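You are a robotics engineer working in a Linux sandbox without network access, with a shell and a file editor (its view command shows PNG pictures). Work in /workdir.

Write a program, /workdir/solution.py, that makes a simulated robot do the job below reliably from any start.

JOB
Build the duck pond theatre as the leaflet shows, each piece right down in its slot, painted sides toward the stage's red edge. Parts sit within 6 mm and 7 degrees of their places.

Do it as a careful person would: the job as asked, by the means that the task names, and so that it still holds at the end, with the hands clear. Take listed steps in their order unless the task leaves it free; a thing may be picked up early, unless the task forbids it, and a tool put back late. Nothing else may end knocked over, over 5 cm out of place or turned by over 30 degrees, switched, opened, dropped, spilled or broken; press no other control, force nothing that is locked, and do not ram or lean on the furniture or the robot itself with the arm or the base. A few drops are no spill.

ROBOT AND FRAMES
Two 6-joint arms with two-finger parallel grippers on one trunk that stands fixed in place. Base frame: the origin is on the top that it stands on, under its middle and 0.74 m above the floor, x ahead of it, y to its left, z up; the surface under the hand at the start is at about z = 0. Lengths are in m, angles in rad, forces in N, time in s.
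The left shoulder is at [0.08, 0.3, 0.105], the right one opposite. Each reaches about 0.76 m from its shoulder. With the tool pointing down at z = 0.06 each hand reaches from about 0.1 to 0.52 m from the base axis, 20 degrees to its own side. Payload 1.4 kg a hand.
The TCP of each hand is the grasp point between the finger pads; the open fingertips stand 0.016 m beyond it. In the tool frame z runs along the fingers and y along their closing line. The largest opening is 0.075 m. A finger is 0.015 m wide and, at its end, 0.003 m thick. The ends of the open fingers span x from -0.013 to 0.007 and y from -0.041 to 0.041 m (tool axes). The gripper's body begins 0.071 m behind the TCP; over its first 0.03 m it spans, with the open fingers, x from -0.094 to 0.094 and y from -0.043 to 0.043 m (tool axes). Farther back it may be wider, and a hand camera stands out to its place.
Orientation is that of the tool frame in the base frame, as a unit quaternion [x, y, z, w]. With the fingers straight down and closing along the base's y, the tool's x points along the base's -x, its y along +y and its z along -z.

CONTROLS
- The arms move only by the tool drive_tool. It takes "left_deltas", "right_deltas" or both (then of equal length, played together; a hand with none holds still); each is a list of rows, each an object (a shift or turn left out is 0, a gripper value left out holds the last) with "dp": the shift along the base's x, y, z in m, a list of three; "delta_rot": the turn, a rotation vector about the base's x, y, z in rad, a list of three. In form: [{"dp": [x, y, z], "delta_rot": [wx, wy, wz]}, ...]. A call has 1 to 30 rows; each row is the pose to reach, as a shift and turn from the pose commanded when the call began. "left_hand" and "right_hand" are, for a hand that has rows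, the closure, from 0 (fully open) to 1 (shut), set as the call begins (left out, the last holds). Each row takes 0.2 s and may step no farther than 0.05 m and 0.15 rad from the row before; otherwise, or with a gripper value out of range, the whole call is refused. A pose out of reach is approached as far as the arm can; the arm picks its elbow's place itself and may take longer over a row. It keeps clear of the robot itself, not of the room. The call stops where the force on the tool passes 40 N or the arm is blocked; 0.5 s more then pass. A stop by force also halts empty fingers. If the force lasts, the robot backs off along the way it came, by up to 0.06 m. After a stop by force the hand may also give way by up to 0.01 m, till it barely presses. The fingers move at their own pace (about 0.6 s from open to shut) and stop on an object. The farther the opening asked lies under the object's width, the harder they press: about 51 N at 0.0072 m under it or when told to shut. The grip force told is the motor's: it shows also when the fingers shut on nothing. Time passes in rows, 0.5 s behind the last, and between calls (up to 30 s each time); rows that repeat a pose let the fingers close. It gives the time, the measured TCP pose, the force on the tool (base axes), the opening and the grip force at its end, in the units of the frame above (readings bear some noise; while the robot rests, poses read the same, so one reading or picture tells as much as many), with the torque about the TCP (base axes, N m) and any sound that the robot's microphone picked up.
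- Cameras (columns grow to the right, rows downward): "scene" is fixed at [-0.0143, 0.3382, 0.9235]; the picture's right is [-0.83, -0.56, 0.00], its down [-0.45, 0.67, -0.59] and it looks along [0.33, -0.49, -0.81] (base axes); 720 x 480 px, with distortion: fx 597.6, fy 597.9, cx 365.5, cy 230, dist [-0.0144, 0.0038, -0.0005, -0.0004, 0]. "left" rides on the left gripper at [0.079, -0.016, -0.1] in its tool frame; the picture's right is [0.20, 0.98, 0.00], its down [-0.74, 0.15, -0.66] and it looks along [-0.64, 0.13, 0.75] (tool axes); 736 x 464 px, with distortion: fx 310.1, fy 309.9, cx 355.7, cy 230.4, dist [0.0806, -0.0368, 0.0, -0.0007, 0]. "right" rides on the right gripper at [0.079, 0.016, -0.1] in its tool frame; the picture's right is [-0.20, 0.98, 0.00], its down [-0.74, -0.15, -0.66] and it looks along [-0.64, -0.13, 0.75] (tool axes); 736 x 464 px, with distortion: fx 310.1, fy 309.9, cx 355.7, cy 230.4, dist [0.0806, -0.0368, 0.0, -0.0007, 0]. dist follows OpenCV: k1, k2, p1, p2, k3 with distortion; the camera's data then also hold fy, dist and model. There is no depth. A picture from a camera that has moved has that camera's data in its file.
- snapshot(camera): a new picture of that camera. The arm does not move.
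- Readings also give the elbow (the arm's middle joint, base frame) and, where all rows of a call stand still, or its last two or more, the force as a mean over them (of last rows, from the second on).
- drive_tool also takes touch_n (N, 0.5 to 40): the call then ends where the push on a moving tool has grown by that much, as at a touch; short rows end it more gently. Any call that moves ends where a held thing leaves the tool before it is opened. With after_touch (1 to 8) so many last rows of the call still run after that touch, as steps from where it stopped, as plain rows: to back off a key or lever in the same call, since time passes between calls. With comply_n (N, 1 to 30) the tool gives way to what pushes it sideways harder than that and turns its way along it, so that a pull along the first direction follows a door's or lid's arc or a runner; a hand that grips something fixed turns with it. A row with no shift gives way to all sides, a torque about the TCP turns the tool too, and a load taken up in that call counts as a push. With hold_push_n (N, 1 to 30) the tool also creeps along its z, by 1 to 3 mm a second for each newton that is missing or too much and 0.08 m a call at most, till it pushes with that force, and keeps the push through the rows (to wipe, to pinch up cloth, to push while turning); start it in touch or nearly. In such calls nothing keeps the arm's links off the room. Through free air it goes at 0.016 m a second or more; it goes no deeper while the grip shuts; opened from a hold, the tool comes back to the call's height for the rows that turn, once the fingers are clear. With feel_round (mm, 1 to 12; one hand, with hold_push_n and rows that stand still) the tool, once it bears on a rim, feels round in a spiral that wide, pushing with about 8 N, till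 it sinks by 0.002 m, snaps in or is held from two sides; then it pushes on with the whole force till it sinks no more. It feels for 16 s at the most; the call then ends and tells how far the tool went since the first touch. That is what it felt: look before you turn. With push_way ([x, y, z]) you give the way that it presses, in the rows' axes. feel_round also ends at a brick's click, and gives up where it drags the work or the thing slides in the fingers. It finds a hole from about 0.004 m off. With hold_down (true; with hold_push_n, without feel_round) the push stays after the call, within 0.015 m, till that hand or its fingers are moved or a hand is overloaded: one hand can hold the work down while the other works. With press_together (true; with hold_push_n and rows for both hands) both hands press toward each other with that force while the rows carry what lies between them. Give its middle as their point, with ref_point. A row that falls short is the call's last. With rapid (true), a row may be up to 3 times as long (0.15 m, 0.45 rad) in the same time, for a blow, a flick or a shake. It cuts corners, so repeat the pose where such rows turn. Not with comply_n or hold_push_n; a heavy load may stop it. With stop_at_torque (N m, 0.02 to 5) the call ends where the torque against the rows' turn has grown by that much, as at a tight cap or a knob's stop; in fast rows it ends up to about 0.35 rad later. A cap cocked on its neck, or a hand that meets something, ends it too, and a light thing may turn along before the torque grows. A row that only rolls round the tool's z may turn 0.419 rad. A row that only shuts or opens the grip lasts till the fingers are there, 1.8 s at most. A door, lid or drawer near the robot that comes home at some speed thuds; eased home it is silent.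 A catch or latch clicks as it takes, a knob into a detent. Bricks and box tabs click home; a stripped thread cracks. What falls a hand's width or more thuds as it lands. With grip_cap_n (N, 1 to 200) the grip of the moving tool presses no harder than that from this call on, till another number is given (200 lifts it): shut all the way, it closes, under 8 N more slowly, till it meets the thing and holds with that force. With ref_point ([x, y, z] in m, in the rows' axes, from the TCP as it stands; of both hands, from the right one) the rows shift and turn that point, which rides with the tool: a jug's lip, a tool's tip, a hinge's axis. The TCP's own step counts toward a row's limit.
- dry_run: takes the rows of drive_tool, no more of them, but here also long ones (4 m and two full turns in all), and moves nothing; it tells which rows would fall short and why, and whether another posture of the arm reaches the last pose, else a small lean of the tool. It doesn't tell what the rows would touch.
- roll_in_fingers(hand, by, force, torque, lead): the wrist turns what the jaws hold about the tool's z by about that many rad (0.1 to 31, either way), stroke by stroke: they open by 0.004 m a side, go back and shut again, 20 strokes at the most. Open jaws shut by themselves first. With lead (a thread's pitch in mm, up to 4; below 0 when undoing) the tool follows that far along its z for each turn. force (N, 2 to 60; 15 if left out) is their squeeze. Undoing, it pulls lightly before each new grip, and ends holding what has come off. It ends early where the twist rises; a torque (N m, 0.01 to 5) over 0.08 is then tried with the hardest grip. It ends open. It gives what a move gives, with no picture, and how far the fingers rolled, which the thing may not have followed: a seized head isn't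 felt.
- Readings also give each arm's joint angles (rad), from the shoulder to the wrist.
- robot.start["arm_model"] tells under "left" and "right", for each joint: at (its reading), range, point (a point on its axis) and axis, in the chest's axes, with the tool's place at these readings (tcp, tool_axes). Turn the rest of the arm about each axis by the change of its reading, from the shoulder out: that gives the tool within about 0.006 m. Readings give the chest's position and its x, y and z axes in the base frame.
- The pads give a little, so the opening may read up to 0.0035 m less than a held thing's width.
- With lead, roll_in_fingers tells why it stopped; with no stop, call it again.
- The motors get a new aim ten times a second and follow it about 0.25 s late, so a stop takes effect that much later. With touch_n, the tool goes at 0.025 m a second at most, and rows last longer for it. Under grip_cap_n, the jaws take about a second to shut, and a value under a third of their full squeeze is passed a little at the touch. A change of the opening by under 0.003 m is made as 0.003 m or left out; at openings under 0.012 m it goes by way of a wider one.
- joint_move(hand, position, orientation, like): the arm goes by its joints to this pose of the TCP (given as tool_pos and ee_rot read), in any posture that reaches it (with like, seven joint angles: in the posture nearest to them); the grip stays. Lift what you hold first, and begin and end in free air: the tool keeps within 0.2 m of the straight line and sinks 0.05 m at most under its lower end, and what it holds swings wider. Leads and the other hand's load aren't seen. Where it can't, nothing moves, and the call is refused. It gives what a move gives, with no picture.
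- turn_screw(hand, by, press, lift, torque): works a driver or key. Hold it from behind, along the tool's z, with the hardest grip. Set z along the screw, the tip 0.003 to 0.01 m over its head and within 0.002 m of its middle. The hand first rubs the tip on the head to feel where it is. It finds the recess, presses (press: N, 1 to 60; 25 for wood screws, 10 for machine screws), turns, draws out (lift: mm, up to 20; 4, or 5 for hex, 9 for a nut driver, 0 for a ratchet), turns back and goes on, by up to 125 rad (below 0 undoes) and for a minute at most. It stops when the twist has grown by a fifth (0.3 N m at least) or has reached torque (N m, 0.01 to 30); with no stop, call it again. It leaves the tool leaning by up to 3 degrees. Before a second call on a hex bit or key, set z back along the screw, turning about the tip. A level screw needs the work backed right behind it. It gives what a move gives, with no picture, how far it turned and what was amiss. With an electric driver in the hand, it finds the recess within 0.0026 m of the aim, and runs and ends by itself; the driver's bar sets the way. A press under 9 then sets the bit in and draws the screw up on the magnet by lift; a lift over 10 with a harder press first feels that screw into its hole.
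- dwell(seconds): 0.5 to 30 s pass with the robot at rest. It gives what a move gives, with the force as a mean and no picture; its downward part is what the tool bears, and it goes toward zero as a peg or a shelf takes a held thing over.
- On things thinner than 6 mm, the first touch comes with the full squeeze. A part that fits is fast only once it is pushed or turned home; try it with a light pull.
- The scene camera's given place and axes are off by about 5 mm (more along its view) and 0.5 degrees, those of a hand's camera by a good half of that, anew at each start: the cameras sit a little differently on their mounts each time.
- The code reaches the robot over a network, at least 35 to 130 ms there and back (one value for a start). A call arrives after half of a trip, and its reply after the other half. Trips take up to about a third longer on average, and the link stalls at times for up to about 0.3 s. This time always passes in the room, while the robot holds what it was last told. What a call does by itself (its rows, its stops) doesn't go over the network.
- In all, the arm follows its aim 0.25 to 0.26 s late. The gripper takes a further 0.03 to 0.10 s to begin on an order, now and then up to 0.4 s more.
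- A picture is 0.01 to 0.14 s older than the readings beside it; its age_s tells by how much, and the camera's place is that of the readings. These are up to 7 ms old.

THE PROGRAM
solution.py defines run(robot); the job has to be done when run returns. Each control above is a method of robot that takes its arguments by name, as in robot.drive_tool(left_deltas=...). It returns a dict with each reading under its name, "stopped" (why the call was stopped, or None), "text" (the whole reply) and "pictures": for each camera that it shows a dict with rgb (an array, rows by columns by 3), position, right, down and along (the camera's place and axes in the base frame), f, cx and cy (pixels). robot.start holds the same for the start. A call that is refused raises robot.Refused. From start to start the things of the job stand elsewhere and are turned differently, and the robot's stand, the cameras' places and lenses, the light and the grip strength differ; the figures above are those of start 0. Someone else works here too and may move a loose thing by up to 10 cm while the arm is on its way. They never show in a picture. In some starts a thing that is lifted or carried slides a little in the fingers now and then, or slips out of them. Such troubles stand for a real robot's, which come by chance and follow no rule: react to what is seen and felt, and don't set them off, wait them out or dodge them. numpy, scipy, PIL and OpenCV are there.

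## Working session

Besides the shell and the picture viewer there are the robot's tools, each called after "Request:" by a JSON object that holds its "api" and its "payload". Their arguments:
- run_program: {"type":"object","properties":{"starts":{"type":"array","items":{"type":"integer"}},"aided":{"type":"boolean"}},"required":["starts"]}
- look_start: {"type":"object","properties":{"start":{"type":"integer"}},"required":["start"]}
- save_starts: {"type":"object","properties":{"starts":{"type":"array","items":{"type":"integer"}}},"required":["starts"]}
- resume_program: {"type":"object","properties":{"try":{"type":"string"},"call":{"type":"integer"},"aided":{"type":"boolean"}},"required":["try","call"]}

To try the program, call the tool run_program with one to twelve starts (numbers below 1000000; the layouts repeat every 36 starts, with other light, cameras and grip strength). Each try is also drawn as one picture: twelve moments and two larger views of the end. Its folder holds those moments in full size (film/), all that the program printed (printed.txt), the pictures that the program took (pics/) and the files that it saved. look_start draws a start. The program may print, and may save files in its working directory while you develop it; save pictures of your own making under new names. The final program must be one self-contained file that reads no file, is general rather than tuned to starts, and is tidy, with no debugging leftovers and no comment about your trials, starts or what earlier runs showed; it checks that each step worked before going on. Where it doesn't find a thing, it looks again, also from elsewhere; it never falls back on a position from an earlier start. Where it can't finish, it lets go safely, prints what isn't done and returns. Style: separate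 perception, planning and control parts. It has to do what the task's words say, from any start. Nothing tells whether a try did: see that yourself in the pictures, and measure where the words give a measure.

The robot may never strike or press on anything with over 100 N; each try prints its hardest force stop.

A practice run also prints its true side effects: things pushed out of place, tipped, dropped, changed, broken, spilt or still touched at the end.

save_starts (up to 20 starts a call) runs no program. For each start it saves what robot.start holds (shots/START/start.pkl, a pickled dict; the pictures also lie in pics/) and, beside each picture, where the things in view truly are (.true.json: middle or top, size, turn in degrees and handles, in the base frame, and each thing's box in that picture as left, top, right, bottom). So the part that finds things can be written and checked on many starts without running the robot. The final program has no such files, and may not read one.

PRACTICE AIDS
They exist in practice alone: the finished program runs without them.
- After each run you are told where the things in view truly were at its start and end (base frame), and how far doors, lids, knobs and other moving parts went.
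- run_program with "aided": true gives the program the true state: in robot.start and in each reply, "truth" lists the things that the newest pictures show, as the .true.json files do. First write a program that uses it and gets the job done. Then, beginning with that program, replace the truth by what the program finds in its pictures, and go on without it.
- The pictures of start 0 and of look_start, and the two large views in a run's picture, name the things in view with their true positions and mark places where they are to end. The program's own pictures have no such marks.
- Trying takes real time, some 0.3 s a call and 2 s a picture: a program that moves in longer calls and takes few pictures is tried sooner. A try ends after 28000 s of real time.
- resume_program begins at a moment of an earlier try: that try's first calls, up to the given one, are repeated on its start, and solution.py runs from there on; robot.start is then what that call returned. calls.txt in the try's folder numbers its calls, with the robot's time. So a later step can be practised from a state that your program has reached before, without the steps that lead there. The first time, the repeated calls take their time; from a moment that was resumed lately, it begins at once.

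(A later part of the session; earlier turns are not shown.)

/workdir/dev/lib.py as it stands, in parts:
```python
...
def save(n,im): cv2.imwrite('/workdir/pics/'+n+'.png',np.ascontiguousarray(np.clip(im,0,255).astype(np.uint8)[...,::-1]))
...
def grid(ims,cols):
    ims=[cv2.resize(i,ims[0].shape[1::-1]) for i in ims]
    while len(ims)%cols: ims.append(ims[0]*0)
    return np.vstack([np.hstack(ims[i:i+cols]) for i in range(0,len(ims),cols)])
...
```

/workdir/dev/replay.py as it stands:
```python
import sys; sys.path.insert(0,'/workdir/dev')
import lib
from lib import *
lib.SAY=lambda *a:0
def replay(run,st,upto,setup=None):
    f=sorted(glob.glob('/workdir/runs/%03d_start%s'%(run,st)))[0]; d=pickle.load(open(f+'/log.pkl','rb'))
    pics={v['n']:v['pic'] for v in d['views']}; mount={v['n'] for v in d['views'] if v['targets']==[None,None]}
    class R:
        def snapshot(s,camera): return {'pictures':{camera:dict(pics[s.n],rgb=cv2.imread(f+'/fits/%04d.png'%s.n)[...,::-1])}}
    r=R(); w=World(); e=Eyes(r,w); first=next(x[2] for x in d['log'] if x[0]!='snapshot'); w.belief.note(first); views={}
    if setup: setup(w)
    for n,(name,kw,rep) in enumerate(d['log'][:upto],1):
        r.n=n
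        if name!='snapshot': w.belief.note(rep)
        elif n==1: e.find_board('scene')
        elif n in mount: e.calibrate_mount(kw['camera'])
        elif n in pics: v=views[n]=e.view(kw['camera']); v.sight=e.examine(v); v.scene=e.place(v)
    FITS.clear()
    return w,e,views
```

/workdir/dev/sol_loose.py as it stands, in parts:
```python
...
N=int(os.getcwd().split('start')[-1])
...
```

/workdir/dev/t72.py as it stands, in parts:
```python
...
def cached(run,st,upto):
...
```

```bash
cd /workdir; cat src/p9_job.py
```

```text
# ======================================================================================
# The job
# ======================================================================================


class Builder:
    PARKED = np.array([-0.75, -0.35, 1.45, 1.1, 1.57, 0.0])
    MOST_STEPS = 10
    ROUGHLY = np.diag([1, 1, 0.5, 0.05, 0.05, 0.05])
    FEELERS = np.array([(0, 0), (0, 0), (1, 0), (-1, 0), (0, 1.3), (0, -1.3)]) * MM

    def __init__(self, robot):
        self.robot, self.world = robot, World()
        self.belief, self.eyes = self.world.belief, Eyes(robot, self.world)
        self.arms = {hand: Arm(robot, hand, self.belief) for hand in HANDS}
        self.rng = np.random.default_rng(1)

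    # Moving about

    def space(self, hand, **options):
        held = self.world.held_by(hand)
        return Space(self.world, hand, self.arms[hand].gap, held, held and self.belief[held.name], **options)

    def go(self, hand, q):
        if q is None or np.isnan(q).any():
            raise Trouble("the %s arm does not reach" % hand)
        arm, space = self.arms[hand], self.space(hand)
        path = Router(space, self.belief.joints(hand), q, self.rng).route()
        if path is None:
            raise Trouble("no free path for the %s arm" % hand)
        arm.travel(space, path)
        if arm.adrift and space.clearance(q[None])[0] > 0.02:
            arm.anchor()

    def park(self, hand):
        if np.abs(self.belief.joints(hand) - self.PARKED).max() > 0.15:
            self.go(hand, self.PARKED)

    def withdraw(self, hand, space):
        """Draws open fingers off what is between them."""
        arm, space.LEAST_MARGIN = self.arms[hand], 0.01
        out = space.way_out(arm.tool)[0]
        arm.glide(shifted(arm.tool, -0.035 * arm.tool[:3, 2] if out is None else out))

    # Looking

    def look(self, camera, *pieces):
        """Looks again where the stage is not as it should be, for the arm may still have been swinging."""
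        board, stage = self.world.board, self.world.stage
        for _ in range(3):
            sight = self.eyes.examine(self.eyes.view(camera), *pieces)
            if sight.get(stage, sight.get(board, True)):
                return sight
            SAY("fixture missed", sight.get(board), sight.get(stage))
            self.belief.note(self.robot.dwell(seconds=0.5))
        if stage in sight:
            stage.lost = True
            raise Trouble("the stage is not where it was")
        return sight

    def watch(self, hand, points, facing, pieces=(), space=None, **options):
        """Moves a hand to where it sees the points, and looks."""
        self.go(hand, choose_view(self.world, space or self.space(hand), hand, points, facing, self.rng, **options))
        return self.look(hand, *pieces)

    def survey(self, hand, pieces, distance=0.24):
        """Looks at the theatre from one side to see how these pieces stand in it. Tells of each whether it was there."""
        self.park(other(hand))
        points = np.vstack([piece.outline(40 // len(pieces) + 3) for piece in pieces])
        self.watch(hand, points, (-0.9, -CHAINS[hand].side, 1), distance=distance, room=0.03)
        view, sight = self.eyes.last_view, {}
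        for piece in pieces:
            self.belief.renew(piece.name, World.IN_SLOT if piece.part.hangs else World.TIPPED)
        for piece in pieces:
            sight[piece] = self.eyes.examine(view, piece, *self.world.bearers(piece), *self.world.riders(piece)).get(piece)
        SAY("survey", *["%s:%s/%.0f" % (p.name[:8], sight[p], 1000 * turn_vector(self.belief[p.name])[1]) for p in pieces])
        return sight

    def verify(self, piece):
        """Surveys a built-in piece closely from both sides; it is lost if it should show and does not."""
        sights = [self.survey(hand, [piece], 0.18)[piece] for hand in HANDS]
        piece.lost = False in sights and True not in sights

    def review(self, hand, pieces):
        for piece, seen in self.survey(hand, pieces).items():
            if seen is False:
                self.verify(piece)

    def locate(self, thing):
        """Finds a thing wherever it is: from above, then where it seems to be or last was, then all over the table,
        till two looks from different places agree."""
        patch = np.array(list(itertools.product((-0.07, 0, 0.07), (-0.1, 0, 0.1), [0.01])))
        spots = itertools.cycle([thing.middle * (1, 1, 0), *itertools.product((0.14, -0.04, -0.2), (-0.25, 0, 0.25), [0])])
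        size = np.linalg.norm(thing.shape.high - thing.shape.low)
        if thing.lost:
            for hand in HANDS:
                self.park(hand)
            self.eyes.find(self.eyes.view("scene"), thing)
        for side in np.resize((0.7, -0.7, 0), 14):
            known, points = not thing.lost, patch + next(spots) if thing.lost else thing.outline(40)
            hands = [hand for hand in HANDS if not self.world.held_by(hand)]
            hand = min(hands, key=lambda hand: abs(self.belief.stand(hand)[1, 3] + CHAINS[hand].foot[1] - points[:, 1].mean() - 0.2 * side))
            self.park(other(hand))
            self.watch(hand, points, (-0.7, side, 1), distance=np.clip(size, 0.17, 0.26) if known else 0.26, room=0.03)
            found = self.eyes.find(self.eyes.last_view, thing)
            SAY("locate", thing.name, hand, known, found, thing.middle * 1000, turn_vector(thing.pose) * 57.3)
            if known and found and np.abs(thing.outline(40) - points).max() < 0.005:
                return
        thing.lost = True
        raise Trouble("the %s is not to be found" % thing.name)

    def prepare(self):
        """Finds the board and the leaflet, learns the errors of the arms and cameras, and finds what lies loose."""
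        leaflet, found = self.world.leaflet, self.eyes.find_board("scene")
        if found:
            self.eyes.find(self.eyes.last_view, leaflet)
        for hand, arm in self.arms.items():
            arm.anchor()
            self.eyes.calibrate_mount(hand)
            arm.glide(shifted(arm.tool, 0.03 * UP), 0.02)
            self.park(hand)
        if not (found or any(self.eyes.find_board(camera) for camera in ("scene", *HANDS))):
            raise Trouble("the kit is not in sight")
        if not self.look("scene").get(self.world.stage):
            self.locate(self.world.stage)
        for hand, arm in self.arms.items():
            side = -CHAINS[hand].side
            for (x, y), (u, v), distance in (((0.03, 0.12), (-0.3, 0.2), 0.33), ((0, 0), (0, 1), 0.25), ((0.03, 0.2), (-0.8, -0.3), 0.25)):
                spots = np.array(list(itertools.product((-0.08, 0, 0.08), (-0.1, 0, 0.1), [0.03]))) + (x, side * y, 0)
                self.watch(hand, spots, (u, side * v, 1), distance=distance, room=0.039)
                (self.eyes.find if leaflet.lost else self.eyes.examine)(self.eyes.last_view, leaflet)
                SAY("leaflet", leaflet.lost, leaflet.pose[:3, 3] * 1000, turn_vector(leaflet.pose) * 57.3)
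                if arm.gap > 0.05:
                    arm.grip(0.014, 5)
                    self.eyes.calibrate_mount(hand)
            self.park(hand)
        for piece in filter(self.world.is_loose, self.world.pieces.values()):
            self.locate(piece)

    def feel(self, piece):
        """Makes sure by the gap between the fingers that the piece is still there."""
        hand = self.world.holder(piece)
        if self.arms[hand].gap < 0.0015:
            self.world.suppose(piece, pose(piece.middle * (1, 1, 0), piece.rests[0]), 0.05)
            piece.lost = True
            raise Trouble("the %s has slipped out of the %s hand" % (piece.name, hand))

    def watch_held(self, piece, facing, heading):
        """Looks at a held piece with the other hand's camera, and at its seat if it is heading there by these joint angles."""
        hand = other(self.world.holder(piece))
        space, points = self.space(hand), self.world.landmarks(piece) if heading else piece.outline(40)
        for q in heading:
            space.beside(q)
        distance = max(0.15, 0.75 * np.ptp(points, axis=0).max())
        return self.watch(hand, points, piece.pose[:3, :3] @ facing, (piece, *self.world.bearers(piece)), space, distance=distance).get(piece)

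    def check_grip(self, piece, heading=()):
        """Finds how the piece sits in its hand now."""
        for slide, facing in ((0.006, (-1, 0, 0.5)), (0.012, (-1, 0, 1.2)), (0.015, (1, 0, 1))):
            self.feel(piece)
            self.belief.let_slip(piece.name, spread(slide, 0, slide, 0, 10 * slide, 0))
            if self.watch_held(piece, facing, heading):
                self.look(self.world.holder(piece), piece, *self.world.bearers(piece))
                return
        raise Trouble("the %s is not to be seen in the hand" % piece.name)

    def look_both(self, piece):
        """Tells whether either camera sees the piece, or None if neither could."""
        near = (piece, *self.world.bearers(piece))
        sights = [self.look(hand, *near).get(piece) for hand in sorted(HANDS, key=lambda hand: hand == self.world.holder(piece))]
        return max((seen for seen in sights if seen is not None), default=None)

    # Taking

    def reach(self, piece, grasp):
        """Brings the open fingers round the piece."""
        hand, arm = grasp.hand, self.arms[grasp.hand]
        if abs(arm.gap - grasp.open_gap) > 0.0025:
            arm.grip(grasp.open_gap)
        space, planned = self.space(hand), piece.pose
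        space.LEAST_MARGIN = 0.02
        out = space.way_out(planned @ grasp.tool)[0]
        if out is None:
            raise Trouble("no way for the fingers to the %s" % piece.name)
        self.go(hand, space.solve(shifted(planned @ grasp.tool, out)))
        missing = self.look(hand, piece).get(piece) is False
        if missing or np.linalg.norm(piece.pose[:3, 3] - planned[:3, 3]) > 0.012:
            piece.lost = missing and not self.world.holder(piece)
            raise Trouble("the %s is not where it was" % piece.name)
        weights = np.diag([0.5, 1, 0.5, 0.03, 0.03, 0.03]) @ np.kron(np.eye(2), arm.tool[:3, :3].T)
        arm.settle(shifted(piece.pose @ grasp.tool, out), weights, 0.002, 2)
        arm.glide(piece.pose @ grasp.tool)
        self.look(hand, piece)
        arm.settle(piece.pose @ grasp.tool, weights, 0.0012, 3)

    def close_on(self, piece, grasp):
        arm = self.arms[grasp.hand]
        self.reach(piece, grasp)
        arm.grip(0, 6 if grasp.by_faces else 9, 200 if grasp.by_faces else 20)
        SAY("shut", difference(arm.tool, piece.pose @ grasp.tool), arm.gap, grasp.width)
        if abs(arm.gap + 0.001 - grasp.width) > (0.003 if grasp.by_faces else 0.008) or arm.gap < 0.0015:
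            raise Trouble("the fingers have missed the %s" % piece.name)

    def steady(self, piece):
        """Stands a piece that leans in its slot upright, between fingers that all but close."""
        grasp = choose_steadying(self.world, piece)
        if grasp is None:
            raise Trouble("no way to stand the %s upright" % piece.name)
        arm = self.arms[grasp.hand]
        self.park(other(grasp.hand))
        self.reach(piece, grasp)
        arm.grip(grasp.width + 0.002, 6)
        arm.grip(grasp.open_gap - 0.01)
        self.belief.reset(piece.name, World.TIPPED, piece.part.seat, "stage")
        self.withdraw(grasp.hand, self.space(grasp.hand))

    def take(self, piece, grasp):
        arm = self.arms[grasp.hand]
        self.park(other(grasp.hand))
        self.close_on(piece, grasp)
        self.belief.loosen(piece.name, World.IN_SLOT)
        self.belief.hand_over(piece.name, grasp.hand)
        lifted = shifted(arm.tool, (piece.part.gate + 0.008) * UP)
        arm.glide(lifted, 0.003)
        if arm.tool[2, 3] < lifted[2, 3] - 0.003:
            arm.glide(shifted(lifted, 0.002 * UP), 0.003)
        self.belief.loosen("board", spread(0.0002, 0.0002, 0, 0, 0, 0.0005))
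        if grasp.by_faces:
            self.belief.lay_flat(piece.name)
        else:
            self.belief.let_slip(piece.name, spread(0, 0.002, 0, 0.1, 0.03, 0.08))
        self.belief.let_slip(piece.name, spread(0.002, 0, 0.002, 0, 0.02, 0))
        self.feel(piece)
        self.look(grasp.hand, piece)
        SAY("grip", difference(self.belief[piece.name], inverse(grasp.tool)))

    def pass_on(self, piece, grasp):
        giver = self.arms[other(grasp.hand)]
        self.park(grasp.hand)
        self.go(giver.hand, grasp.offer)
        self.check_grip(piece)
        self.close_on(piece, grasp)
        self.feel(piece)
        self.belief.hand_over(piece.name, grasp.hand)
        giver.grip(giver.gap + Grasp.OPENING + 0.001)
        self.belief.lay_flat(piece.name)
        self.withdraw(giver.hand, self.space(giver.hand))
        self.park(giver.hand)

    # Setting in

    def tool_for(self, piece, height, offset=0.0, seat=None):
        seat = self.world.goal(piece) if seat is None else seat
        return seat @ piece.part.way_in(height, offset) @ inverse(self.belief[piece.name])

    def bring(self, piece):
        """Carries the piece to the roomiest height from which it can sink straight to its seat.
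        Tells some joint angles on the way down."""
        hand, part = self.world.holder(piece), piece.part
        space, yielding = self.space(hand, alone=True), self.space(hand, alone=True).near_seat(piece)
        space.LEAST_MARGIN = yielding.LEAST_MARGIN = 0.02
        q = space.solve(np.array([self.tool_for(piece, part.gate + rise, part.offset) for rise in np.arange(0.006, 0.06, 0.004)]))
        room = np.where(np.minimum.accumulate(yielding.clearance(q)) > -0.002, np.minimum(space.clearance(q), 0.022), -1)
        self.park(other(hand))
        self.go(hand, q[np.argmax(room - 1e-4 * np.arange(len(q)))])
        return [angles for angles in (q[0], space.solve(self.tool_for(piece, 0))) if np.isfinite(angles).all()]

    def look_in_hand(self, piece, slip):
        """Looks with both cameras at a held piece that may have slid this far, and at what is to bear it."""
        self.feel(piece)
        self.belief.let_slip(piece.name, spread(np.array([1, 0.12, 1, 3, 10, 3]) * slip))
        for bearer in self.world.bearers(piece):
            self.belief.loosen(bearer.name, World.TIPPED / 4 if piece.part.hangs else 400 * slip * World.IN_SLOT)
        return self.look_both(piece)

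    def line_up(self, piece, feeler):
        """Sets the piece's tip on the arc that leads through its gate. Tells how far the shoulder has to turn."""
        arm, part = self.arms[self.world.holder(piece)], piece.part
        tip = pose((0, 0, -part.gate))
        for trims in range(9):
            point = self.belief[piece.name] @ tip
            rate = arm.rates(point)[:, 1]
            way = rate / -rate[2]
            entry = shifted(self.world.goal(piece) @ part.way_in(part.gate - 0.001, part.offset) @ tip, (*feeler, 0))
            aim = nudged(entry, -0.006 * way)
            miss = difference(arm.tool @ point, aim)
            weights = np.diag([1, 0.8, 0.25 if miss[2] < 0 else 0.1, max(0.02, 0.3 * part.span),
                               0.028 if part.lean[0] else 0.015, max(0.015, part.span)])
            weights[:, 2] += weights @ (way * (1, 1, 0, 1, 1, 1))
            if np.linalg.norm(weights @ miss) < 0.0006 + 0.00005 * trims or trims == 8:
                SAY("lined", miss, trims, way * MM ** 0)
                return max(miss[2] + 0.011, 0.005) / -rate[2]
            arm.trim(aim, weights, point)
            self.look(arm.hand, piece, *self.world.bearers(piece))

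    def pass_gate(self, piece, heading):
        """Lines the piece up over its gate and lets it plunge through. Where it catches, lifts it and aims anew,
        also with a look from the side."""
        arm, gate, offset = self.arms[self.world.holder(piece)], piece.part.gate, piece.part.offset
        for attempt, feeler in enumerate(self.FEELERS):
            arm.settle(self.tool_for(piece, gate + 0.006, offset), self.ROUGHLY, 0.004, 1)
            if attempt == 1:
                self.belief.let_slip(piece.name, spread(0.001, 0.0002, 0.001, 0.005, 0.01, 0.003))
                self.look(other(arm.hand), piece, *self.world.bearers(piece))
                self.watch_held(piece, (-1, CHAINS[arm.hand].side, 0.7), heading)
            if not self.look_in_hand(piece, 0.001):
                raise Trouble("the %s has moved in the fingers" % piece.name)
            arm.plunge(self.line_up(piece, feeler))
            SAY("plunged", self.world.offsets(piece).ravel(), attempt)
            if self.world.height(piece) > gate - 0.0035:
                arm.glide(self.tool_for(piece, gate - 0.007, offset), 0.003)
                SAY("pushed", self.world.offsets(piece).ravel())
            self.belief.loosen("stage", World.BRUSHED)
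            if self.world.height(piece) < gate - 0.0035:
                return
        raise Trouble("the %s does not go in" % piece.name)

    def hook_on(self, piece):
        """Brings the piece's front up to its bearer, so that the hook passes behind that on the way down."""
        arm, ready = self.arms[self.world.holder(piece)], False
        for press in np.array([0.3, 0.3, 0.8, 0.5, 1.2, 0.5, 1.5, 0.5]) * MM:
            arm.glide(self.tool_for(piece, 0.0105 if ready else 0.018, press), 0.002)
            self.look_in_hand(piece, 0.0005)
            SAY("hook", ready, self.world.standoff(piece) * 1000, self.world.height(piece) * 1000, turn_vector(self.world.bearers(piece)[0].pose)[1])
            if self.world.standoff(piece) < -0.006:
                break
            if self.world.height(piece) < 0.0135:
                return
            ready = self.world.standoff(piece) > -0.0011
        raise Trouble("the %s does not hook on" % piece.name)

    def sink_in_notch(self, piece):
        """Lets a hooked piece plunge into its notch. It is never lifted far, for its hook would draw the bearer out."""
        arm, lean = self.arms[self.world.holder(piece)], piece.part.lean[0]
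        for attempt, feeler in enumerate(np.array([0, 0, 1, -1, 1.8, -1.8]) * MM):
            seat = pose(self.world.leaning(piece, lean)[:3, 3], self.world.goal(piece)[:3, :3])
            if attempt or np.linalg.norm((self.tool_for(piece, 0.0105, 0, seat) - arm.tool)[:3, 3]) > 0.004:
                arm.glide(self.tool_for(piece, 0.0105, 0, seat), 0.002)
            self.look_in_hand(piece, 0.0015)
            if self.world.standoff(piece) < -0.0045:
                raise Trouble("the %s's hook is not behind its bearer" % piece.name)
            for _ in range(3):
                point, offsets = self.belief[piece.name], self.world.offsets(piece).mean(0)
                rate = arm.rates(point)[:, 1]
                miss = offsets[1] - (offsets[2] - NOTCH_DEPTH * MM) * rate[1] / rate[2] - feeler
                SAY("notch", offsets * 1000, miss * 1000, turn_vector(piece.pose)[1], turn_vector(self.world.bearers(piece)[0].pose)[1])
                if abs(miss) < 0.0005:
                    break
                arm.trim(shifted(arm.tool @ point, (0, -miss, 0)), np.diag([0.3, 1, 0.4, 0.02, 0.02, 0.01]), point)
                self.look(arm.hand, piece, *self.world.bearers(piece))
            arm.plunge(max(self.world.height(piece) + 0.001, 0.005) / -rate[2])
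            SAY("plunged", self.world.offsets(piece).ravel(), attempt)
            if self.world.height(piece) < 0.0055:
                return

    def set_in(self, piece):
        hand, bearers = self.world.holder(piece), self.world.bearers(piece)
        arm = self.arms[hand]
        heading = self.bring(piece)
        self.check_grip(piece, heading)
        if not can_set_in(self.world, piece):
            return
        self.pass_gate(piece, heading)
        if piece.part.hangs:
            self.hook_on(piece)
            self.sink_in_notch(piece)
            upright = shifted(self.world.leaning(piece, 0.005), self.world.offsets(piece).mean(0) * (0, 1, 0))
            arm.glide(upright @ inverse(self.belief[piece.name]), 0.002)
            self.belief.reset(bearers[0].name, World.TIPPED, bearers[0].part.seat, "stage")
        else:
            arm.glide(self.tool_for(piece, 0), 0.003)
        seen = self.look_in_hand(piece, 0.002)
        SAY("sunk", self.world.offsets(piece).ravel(), seen, turn_vector(piece.pose)[1])
        home = self.world.standoff(piece) > -0.0045 if piece.part.hangs else self.world.is_seated(piece, piece.part.gate - 0.003)
        if seen is False or not home:
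            raise Trouble("the %s is not down in its seat" % piece.name)
        self.belief.hand_over(piece.name, piece.part.carrier)
        arm.grip(thickness(piece) + Grasp.RELEASE)
        self.withdraw(hand, self.space(hand).near_seat(piece))
        self.belief.loosen("stage", World.BRUSHED)
        self.belief.loosen(piece.name, spread(0.001, 0.001, 0.003, 0.02, 0.03, 0.01))
        for bearer in bearers:
            self.belief.loosen(bearer.name, World.IN_SLOT)
        seen = self.look_both(piece)
        SAY("left", self.world.offsets(piece).ravel(), seen, turn_vector(piece.pose)[1])
        self.review(other(hand), self.world.touchy(piece))

    def put_down(self, piece):
        """Lays a piece that cannot be built in on the table."""
        hand = self.world.holder(piece)
        arm, space = self.arms[hand], self.space(hand)
        tool = choose_rest(space, self.rng)
        self.go(hand, None if tool is None else space.solve(tool))
        arm.glide(shifted(tool, -0.022 * UP), 0.003)
        self.belief.hand_over(piece.name, None)
        arm.grip(arm.gap + 0.03, 6)
        self.withdraw(hand, self.space(hand))

    # The whole

    def come_clear(self):
        """After a step has failed: lifts what is held out of its slot and draws empty hands back."""
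        for arm in self.arms.values():
            arm.back_off()
        for hand, arm in sorted(self.arms.items(), key=lambda item: bool(self.world.held_by(item[0]))):
            space = self.space(hand)
            space.LEAST_MARGIN = 0
            if self.world.held_by(hand):
                room = space.clearance(space.line(arm.tool, 0.04 * UP))
                arm.glide(shifted(arm.tool, 0.004 * np.argmax(np.minimum(room, 0.006)) * UP), 0.003)
            elif space.clearance(self.belief.joints(hand)[None])[0] < 0.006:
                arm.grip(arm.gap + 0.006)
                self.withdraw(hand, self.space(hand))

    def attempt(self, step, *arguments, tries=1):
        """Does a step, and comes clear each time that it fails. Tells whether it worked."""
        for _ in range(tries):
            try:
                step(*arguments)
                return True
            except (Trouble, self.robot.Refused) as trouble:
                print("A step failed:", trouble)
                if step != self.come_clear:
                    self.attempt(self.come_clear, tries=2)
        return False

    def advance(self, piece):
        """Does the next thing that the piece needs."""
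        world = self.world
        if world.stage.lost:
            self.locate(world.stage)
        if world.holder(piece):
            self.feel(piece)
            if can_set_in(world, piece):
                return self.set_in(piece)
        elif world.is_built_in(piece):
            self.verify(piece)
        if piece.lost or world.is_loose(piece):
            self.locate(piece)
        if world.is_done(piece):
            return None
        if world.is_built_in(piece) and world.is_seated(piece):
            leaner = world.bearers(piece)[0] if piece.part.hangs else piece
            self.steady(leaner)
            return self.review(self.rng.choice(HANDS), world.touchy(leaner))
        grasp = choose_grasp(world, piece, self.rng)
        if grasp is None:
            raise Trouble("no way to grasp the %s" % piece.name)
        SAY("grasp", piece.name, grasp.hand, grasp.tool[:3, 2], carry(grasp.tool, PINCH) * 1000, grasp.width)
        return self.pass_on(piece, grasp) if world.holder(piece) else self.take(piece, grasp)

    def inspect(self):
        for hand in HANDS:
            self.review(hand, list(filter(self.world.is_built_in, self.world.pieces.values())))

    def build(self):
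        """Builds the pieces in, and mends what a last look from both sides finds amiss."""
        steps = collections.Counter()
        while unfinished := self.world.unfinished():
            piece = unfinished[0]
            steps[piece] += 1
            if steps[piece] > self.MOST_STEPS:
                return
            STEP(self, piece)
            self.attempt(self.advance, piece)
            if not self.world.unfinished():
                self.attempt(self.inspect, tries=2)

    def finish(self):
        for piece in filter(self.world.holder, self.world.pieces.values()):
            self.put_down(piece)
        for hand in HANDS:
            self.park(hand)


def run(robot):
    builder = Builder(robot)
    if builder.attempt(builder.prepare, tries=3):
        builder.build()
    builder.attempt(builder.finish, tries=3)
    unfinished = [piece.name for piece in builder.world.unfinished()]
    print("Not done: " + ", ".join(unfinished) if unfinished else "The theatre is built.")
```

```bash
cd /workdir; cat dev/lib.py dev/rig.py dev/sol_full.py dev/sol_loose.py dev/build.py; time python3 dev/t72.py 82 6
```

```text
import os; os.environ["OPENBLAS_NUM_THREADS"]=os.environ["OMP_NUM_THREADS"]="1"
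import glob,pickle,json,os,sys,time
_src="".join(open(f).read()+"\n\n" for f in sorted(glob.glob("/workdir/src/p*.py")))
if open('/workdir/dev/_all.py').read()!=_src: open('/workdir/dev/_all.py','w').write(_src)
exec(compile(_src,'/workdir/dev/_all.py','exec'))
np.set_printoptions(precision=4,suppress=True,linewidth=180)
def save(n,im): cv2.imwrite('/workdir/pics/'+n+'.png',np.ascontiguousarray(np.clip(im,0,255).astype(np.uint8)[...,::-1]))
def start(n): return pickle.load(open(f'/workdir/shots/{n}/start.pkl','rb'))
def truth(n): return json.load(open(f'/workdir/shots/{n}/pics/000_scene.true.json'))['things']
def stage_xy(n):
    t=[x for x in truth(n) if x['name']=='sky flat'][0]['centre']
    return np.array([t[0]-0.182,t[1]-0.267])
def draw(view,sets,sc=1,flip=True,text='',hid=True):
    im=view.image.copy()
    if hid: m=view.cover<9; im[m]=im[m]*0.75+[0,0,40]
    im=cv2.resize(im,None,fx=sc,fy=sc,interpolation=cv2.INTER_CUBIC); im=np.clip(im,0,255).astype(np.uint8)
    for e in sets:
        if e.view is not view: continue
        px=view.project(e.points()); m=e.misses if e.misses is not None else np.zeros(len(e))
        for p,k in zip(px,m):
            cv2.circle(im,tuple(np.round(((p+.5)*sc-.5)*16).astype(int)),14,(0,0,255) if k<1 else (255,0,0),-1,cv2.LINE_AA,4)
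    if flip: im=np.ascontiguousarray(im[::-1,::-1])
    cv2.putText(im,text,(5,18),0,0.55,(255,0,255),2)
    return im
def grid(ims,cols):
    ims=[cv2.resize(i,ims[0].shape[1::-1]) for i in ims]
    while len(ims)%cols: ims.append(ims[0]*0)
    return np.vstack([np.hstack(ims[i:i+cols]) for i in range(0,len(ims),cols)])
def ortho(view,o,u,v,w,h,scene=None):
    j,i=np.meshgrid(np.arange(w),np.arange(h))
    P=(np.array(o)+j[...,None]*np.array(u)+i[...,None]*np.array(v)).reshape(-1,3)
    m=view.project(P).reshape(h,w,2).astype(np.float32); ok=view.shows(P,1).reshape(h,w)
    return cv2.remap(view.image,m[...,0],m[...,1],cv2.INTER_CUBIC),ok
FITS=[]
def REPORT(fit,attempt): FITS.append(fit)
class Still:
    def __init__(s,st): s.start=st
    def snapshot(s,camera): return s.start
def reads(belief,r):
    for h in HANDS: belief.read(h,CHAINS[h].solve(pose(r[h+'_tool_pos'],Rotation.from_quat(r[h+'_ee_rot']).as_matrix())),r[h+'_finger_gap'])
"""dev harness: logs calls, draws fits"""
import lib
from lib import *
import traceback
class Spy:
    def __init__(s,robot): s.r=robot; s.Refused=robot.Refused; s.start=robot.start; s.n=0; s.log=[]; s.last=robot.start; s.b=None; s.t=0; s.pic=None
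    def __getattr__(s,name):
        def call(**kw):
            t=time.time(); r=getattr(s.r,name)(**kw); s.n+=1; s.t+=time.time()-t
            if name!='snapshot':
                s.last=r
                if r.get('stopped') or 'out of reach' in r['text']: both('!!',s.n,name,r.get('stopped'),[l for l in r['text'].split('\n') if ':' not in l[:24]])
            else:
                s.pic=r; os.makedirs('fits',exist_ok=True); cv2.imwrite('fits/%04d.png'%s.n,r['pictures'][kw['camera']]['rgb'][...,::-1],[16,1])
            s.log.append((name,kw,{k:v for k,v in r.items() if k not in('pictures','text')})); return r
        return call
S=dict(spy=None,views=[],quiet=False)
def log(*a,flush=True):
    with open('full.txt','a') as f: print(*a,file=f)
def both(*a,**k):
    log(*a); print(*a,**k)
lib.print=both
def SAY(tag,*a):
    log('  [%d] %s'%(S['spy'].n,tag),*[np.array2string(x*1000,precision=1) if isinstance(x,np.ndarray) and x.shape==(6,) and i==0 else np.array2string(x,precision=1) if isinstance(x,np.ndarray) else x for i,x in enumerate(a)],flush=True)
def REPORT(fit,attempt):
    spy=S['spy']; v=fit.views[0]; b=spy.b; n=spy.n
    sup=[fit.support(t) for t in fit.targets]; d=(fit.root@fit.state).reshape(-1,6)*1000
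    txt='%d %s %s'%(n,v.camera,' '.join('%s:%d/%.2f'%(getattr(t,'name','b')[:5],*x) for t,x in zip(fit.targets,sup)))
    if getattr(fit,'jolted',None): txt+=' J:'+fit.jolted.name[:5]
    log('    look',txt,' '.join(np.array2string(x,precision=1).replace('  ',' ') for x in d))
    os.makedirs('fits',exist_ok=True)
    if not os.path.exists('fits/%04d.jpg'%n): cv2.imwrite('fits/%04d.jpg'%n,draw(v,fit.sets,2,flip=v.camera!='scene',text=txt,hid=True)[...,::-1],[1,75])
    be=b.belief; pic=spy.pic['pictures'][v.camera]
    S['views'].append(dict(n=n,merit=getattr(fit,'merit',0),camera=v.camera,pose=v.pose.copy(),sup=sup,readings=dict(be.readings),gaps=dict(be.gaps),ways={k:x.copy() for k,x in be.ways.items()},
        commands={h:a.command for h,a in b.arms.items()},pieces={k:p.pose.copy() for k,p in b.world.pieces.items()},stage=b.world.stage.pose.copy(),carriers=dict(be.carriers),targets=[getattr(t,'name',None) for t in fit.targets],
        tools={h:be.tool(h) for h in HANDS} if 'board' in be.blocks else None,pic={k:x for k,x in pic.items() if k!='rgb'}))
lib.SAY=SAY; lib.REPORT=REPORT
def rigged(job):
    def run(robot):
        spy=S['spy']=Spy(robot); t=time.time()
        try:
            spy.b=b=Builder(spy); job(b,spy)
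        except Exception: traceback.print_exc(file=sys.stdout)
        finally:
            print('calls',spy.n,'real %.0f'%(time.time()-t),'in calls %.0f'%spy.t,'cpu %.0f'%time.process_time(),'MB',__import__('resource').getrusage(0).ru_maxrss//1024)
            pickle.dump(dict(log=spy.log,views=S['views']),open('log.pkl','wb'))
    return run
def folder(run,st='*'): return sorted(glob.glob('/workdir/runs/%03d_start%s'%(run,st)))[0]
class Pic(dict):
    def __missing__(s,k):
        if k!='rgb': raise KeyError(k)
        return cv2.imread(s.path)[...,::-1]
def load(run,st='*'):
    f=folder(run,st); d=pickle.load(open(f+'/log.pkl','rb'))
    for v in d['views']:
        if 'rgb' in v['pic']: v['pic']['rgb']=cv2.imdecode(v['pic']['rgb'],1)
        else: v['pic']=Pic(v['pic']); v['pic'].path=f+'/fits/%04d.png'%v['n']
    return d
def checkpoint(b,tag):
    os.makedirs('state',exist_ok=True)
    pickle.dump(dict(belief=b.belief.__dict__,lost={p.name:p.lost for p in b.world.things},arms={h:(a.command,a.extra,a.adrift,a.way_back) for h,a in b.arms.items()}),open('state/%04d.pkl'%S['spy'].n,'wb'))
    log('== [%d] %s t=%.0f cpu=%.0f'%(S['spy'].n,tag,S['spy'].last['time_s'],time.process_time()),flush=True)
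    pickle.dump(dict(log=S['spy'].log,views=S['views']),open('log.pkl','wb'))
def restore(b,run,st,n):
    d=pickle.load(open(folder(run,st)+'/state/%04d.pkl'%n,'rb')); b.belief.__dict__.update(d['belief'])
    for p in b.world.things: p.lost=d['lost'][p.name]
    for h,a in b.arms.items(): a.command,a.extra,a.adrift,a.way_back=d['arms'][h]
    b.world.update()
def STEP(b,p):
    S['width']=thickness(p); checkpoint(b,p.name)
    if S['spy'].n>S.get('limit',900): raise SystemError('call limit')
lib.STEP=STEP
import sys; sys.path.insert(0,'/workdir/dev')
from rig import *
def job(b,spy):
    if b.attempt(b.prepare,tries=3): b.build()
    checkpoint(b,'end'); b.attempt(b.finish,tries=3); print('UNFINISHED',[p.name for p in b.world.unfinished()])
run=rigged(job)
import sys; sys.path.insert(0,'/workdir/dev')
from rig import *
N=int(os.getcwd().split('start')[-1])
PLAN={0:('apple tree','table'),1:('mother duck','seat'),2:('left pillar','rack'),3:('first duckling','seat'),4:('long wave','rack'),5:('right reed','rack')}
def job(b,spy):
    if not b.attempt(b.prepare,tries=3): return
    w=b.world
    if N in PLAN:
        name,where=PLAN[N]; p=w.pieces[name]; STEP(b,p); b.advance(p); arm=b.arms[w.holder(p)]
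        if where=='table': b.put_down(p)
        else:
            if where=='seat':
                while not can_set_in(w,p): b.advance(p)
                b.bring(p); arm=b.arms[w.holder(p)]
            arm.glide(shifted(arm.tool,(-0.02,0.01,0.02))); arm.grip(0.03,6); arm.grip(0,6)
        for k in range(7):
            STEP(b,p); b.attempt(b.advance,p)
            if w.is_done(p): break
        print('done',w.is_done(p))
    else:
        p=w.pieces['arch']
        for k in range(5):
            STEP(b,p); b.attempt(b.advance,p)
            if w.holder(p) and can_set_in(w,p): print('ready'); b.check_grip(p); break
    checkpoint(b,'end'); b.attempt(b.finish,tries=3)
run=rigged(job)
import glob,re,ast,sys
src="\n\n".join(open(f).read().strip()+"\n" for f in sorted(glob.glob("/workdir/src/p*.py")))
tree=ast.parse(src); drop=set()
for node in ast.walk(tree):
    if isinstance(node,ast.Expr) and any(getattr(n,'id','') in('SAY','REPORT','STEP') for n in ast.walk(node)):
        drop|=set(range(node.lineno,node.end_lineno+1))
out="".join(l for k,l in enumerate(src.splitlines(True),1) if k not in drop)
compile(out,'solution','exec'); open(sys.argv[1] if len(sys.argv)>1 else '/workdir/solution.py','w').write(out); print(len(out.splitlines()),'lines')
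82 [10, 12, 16, 18, 21, 25, 27, 30, 33, 35, 39, 43]
[10] leaflet 1 1s [242.5  -0.2  -0. ] [-0. 30.  0.] 331/0.80/1.00 331/0.80/1.00 331/0.80/1.00 331/0.80/1.00 331/0.80/1.00 331/0.80/1.00 331/0.79/1.00 329/0.54/1.0
[10, 12, 16, 18, 21, 25, 27] leaflet 7 7s [242.7   0.2   0.1] [-0. 30.  0.] 1590/0.78/1.00 1587/0.78/1.00 1587/0.78/1.00 1587/0.78/1.00 1589/0.78/1.00 1588/0.78/1.00 1587/0.78/1.00 1588/
[10] arch 1 2s [274.3 193.2  31.6] [-61. -70. -66.] 24/0.84/0.17 27/0.79/0.17 42/0.63/0.16 41/0.43/0.32 42/0.34/0.32 57/0.30/0.00
[10, 12, 16, 18, 21, 25, 27] arch 0 9s [162.    0.   28.6] [0. 0. 0.] 99/0.85/0.01 51/0.95/0.01 57/0.62/0.04 62/0.57/0.04 36/0.53/0.02 47/0.46/0.03 27/0.44/0.00 32/0.26/0.01
[10, 30, 33] arch 0 5s [162.    0.   28.6] [0. 0. 0.] 2/1.00/0.04 1/1.00/0.03 1/1.00/0.03 105/0.26/0.02
6 [10, 12, 16, 18, 21, 25, 27, 30, 34, 36, 39, 42, 44]
[10] leaflet 1 1s [242.5   0.    0. ] [ 0. 30. -0.] 343/0.73/1.00 343/0.73/1.00 343/0.73/1.00 343/0.73/1.00 343/0.72/1.00 343/0.72/1.00 343/0.72/1.00 341/0.48/1.0
[10, 12, 16, 18, 21, 25, 27] leaflet 4 7s [242.2   0.1   0.2] [-0. 30.  0.] 1727/0.66/1.00 1727/0.65/1.00 1727/0.65/1.00 1727/0.65/1.00 1727/0.65/1.00 1727/0.65/1.00 1671/0.48/1.00 1699/
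[10] arch 1 2s [215.9  53.4  25.2] [  5.   5. 179.] 54/0.86/0.16 61/0.80/0.16 42/0.94/0.13 36/0.95/0.13 87/0.57/0.06 39/0.57/0.12 37/0.54/0.12 60/0.48/0.13
[10, 12, 16, 18, 21, 25, 27] arch 5 9s [232.6  36.6   9.4] [-132.   -1. -119.] 396/0.71/0.11 370/0.70/0.10 344/0.50/0.13 490/0.48/0.11 392/0.42/0.09
[10, 30, 34] arch 0 4s [162.    0.   28.6] [0. 0. 0.] 116/0.48/-0.00 25/0.58/0.02 31/0.54/0.02
real	0m48.100s
user	0m46.988s
sys	0m1.048s
```

```bash
cd /workdir; cat > dev/t73.py <<'E'
from t72 import *
for st in (82,6):
    w,e,V=cached(19,st,45); N=sorted(V)
    save('v%d'%st,grid([np.clip(V[n].image if V[n].camera=='scene' else V[n].image[::-1,::-1],0,255).astype(np.uint8) for n in N[:12]],3))
E
python3 dev/t73.py; ls -la pics/v82.png pics/v6.png
```

```text
-rw-r--r-- 1 agent agent 5583324 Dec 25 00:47 pics/v6.png
-rw-r--r-- 1 agent agent 5529771 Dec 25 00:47 pics/v82.png
```

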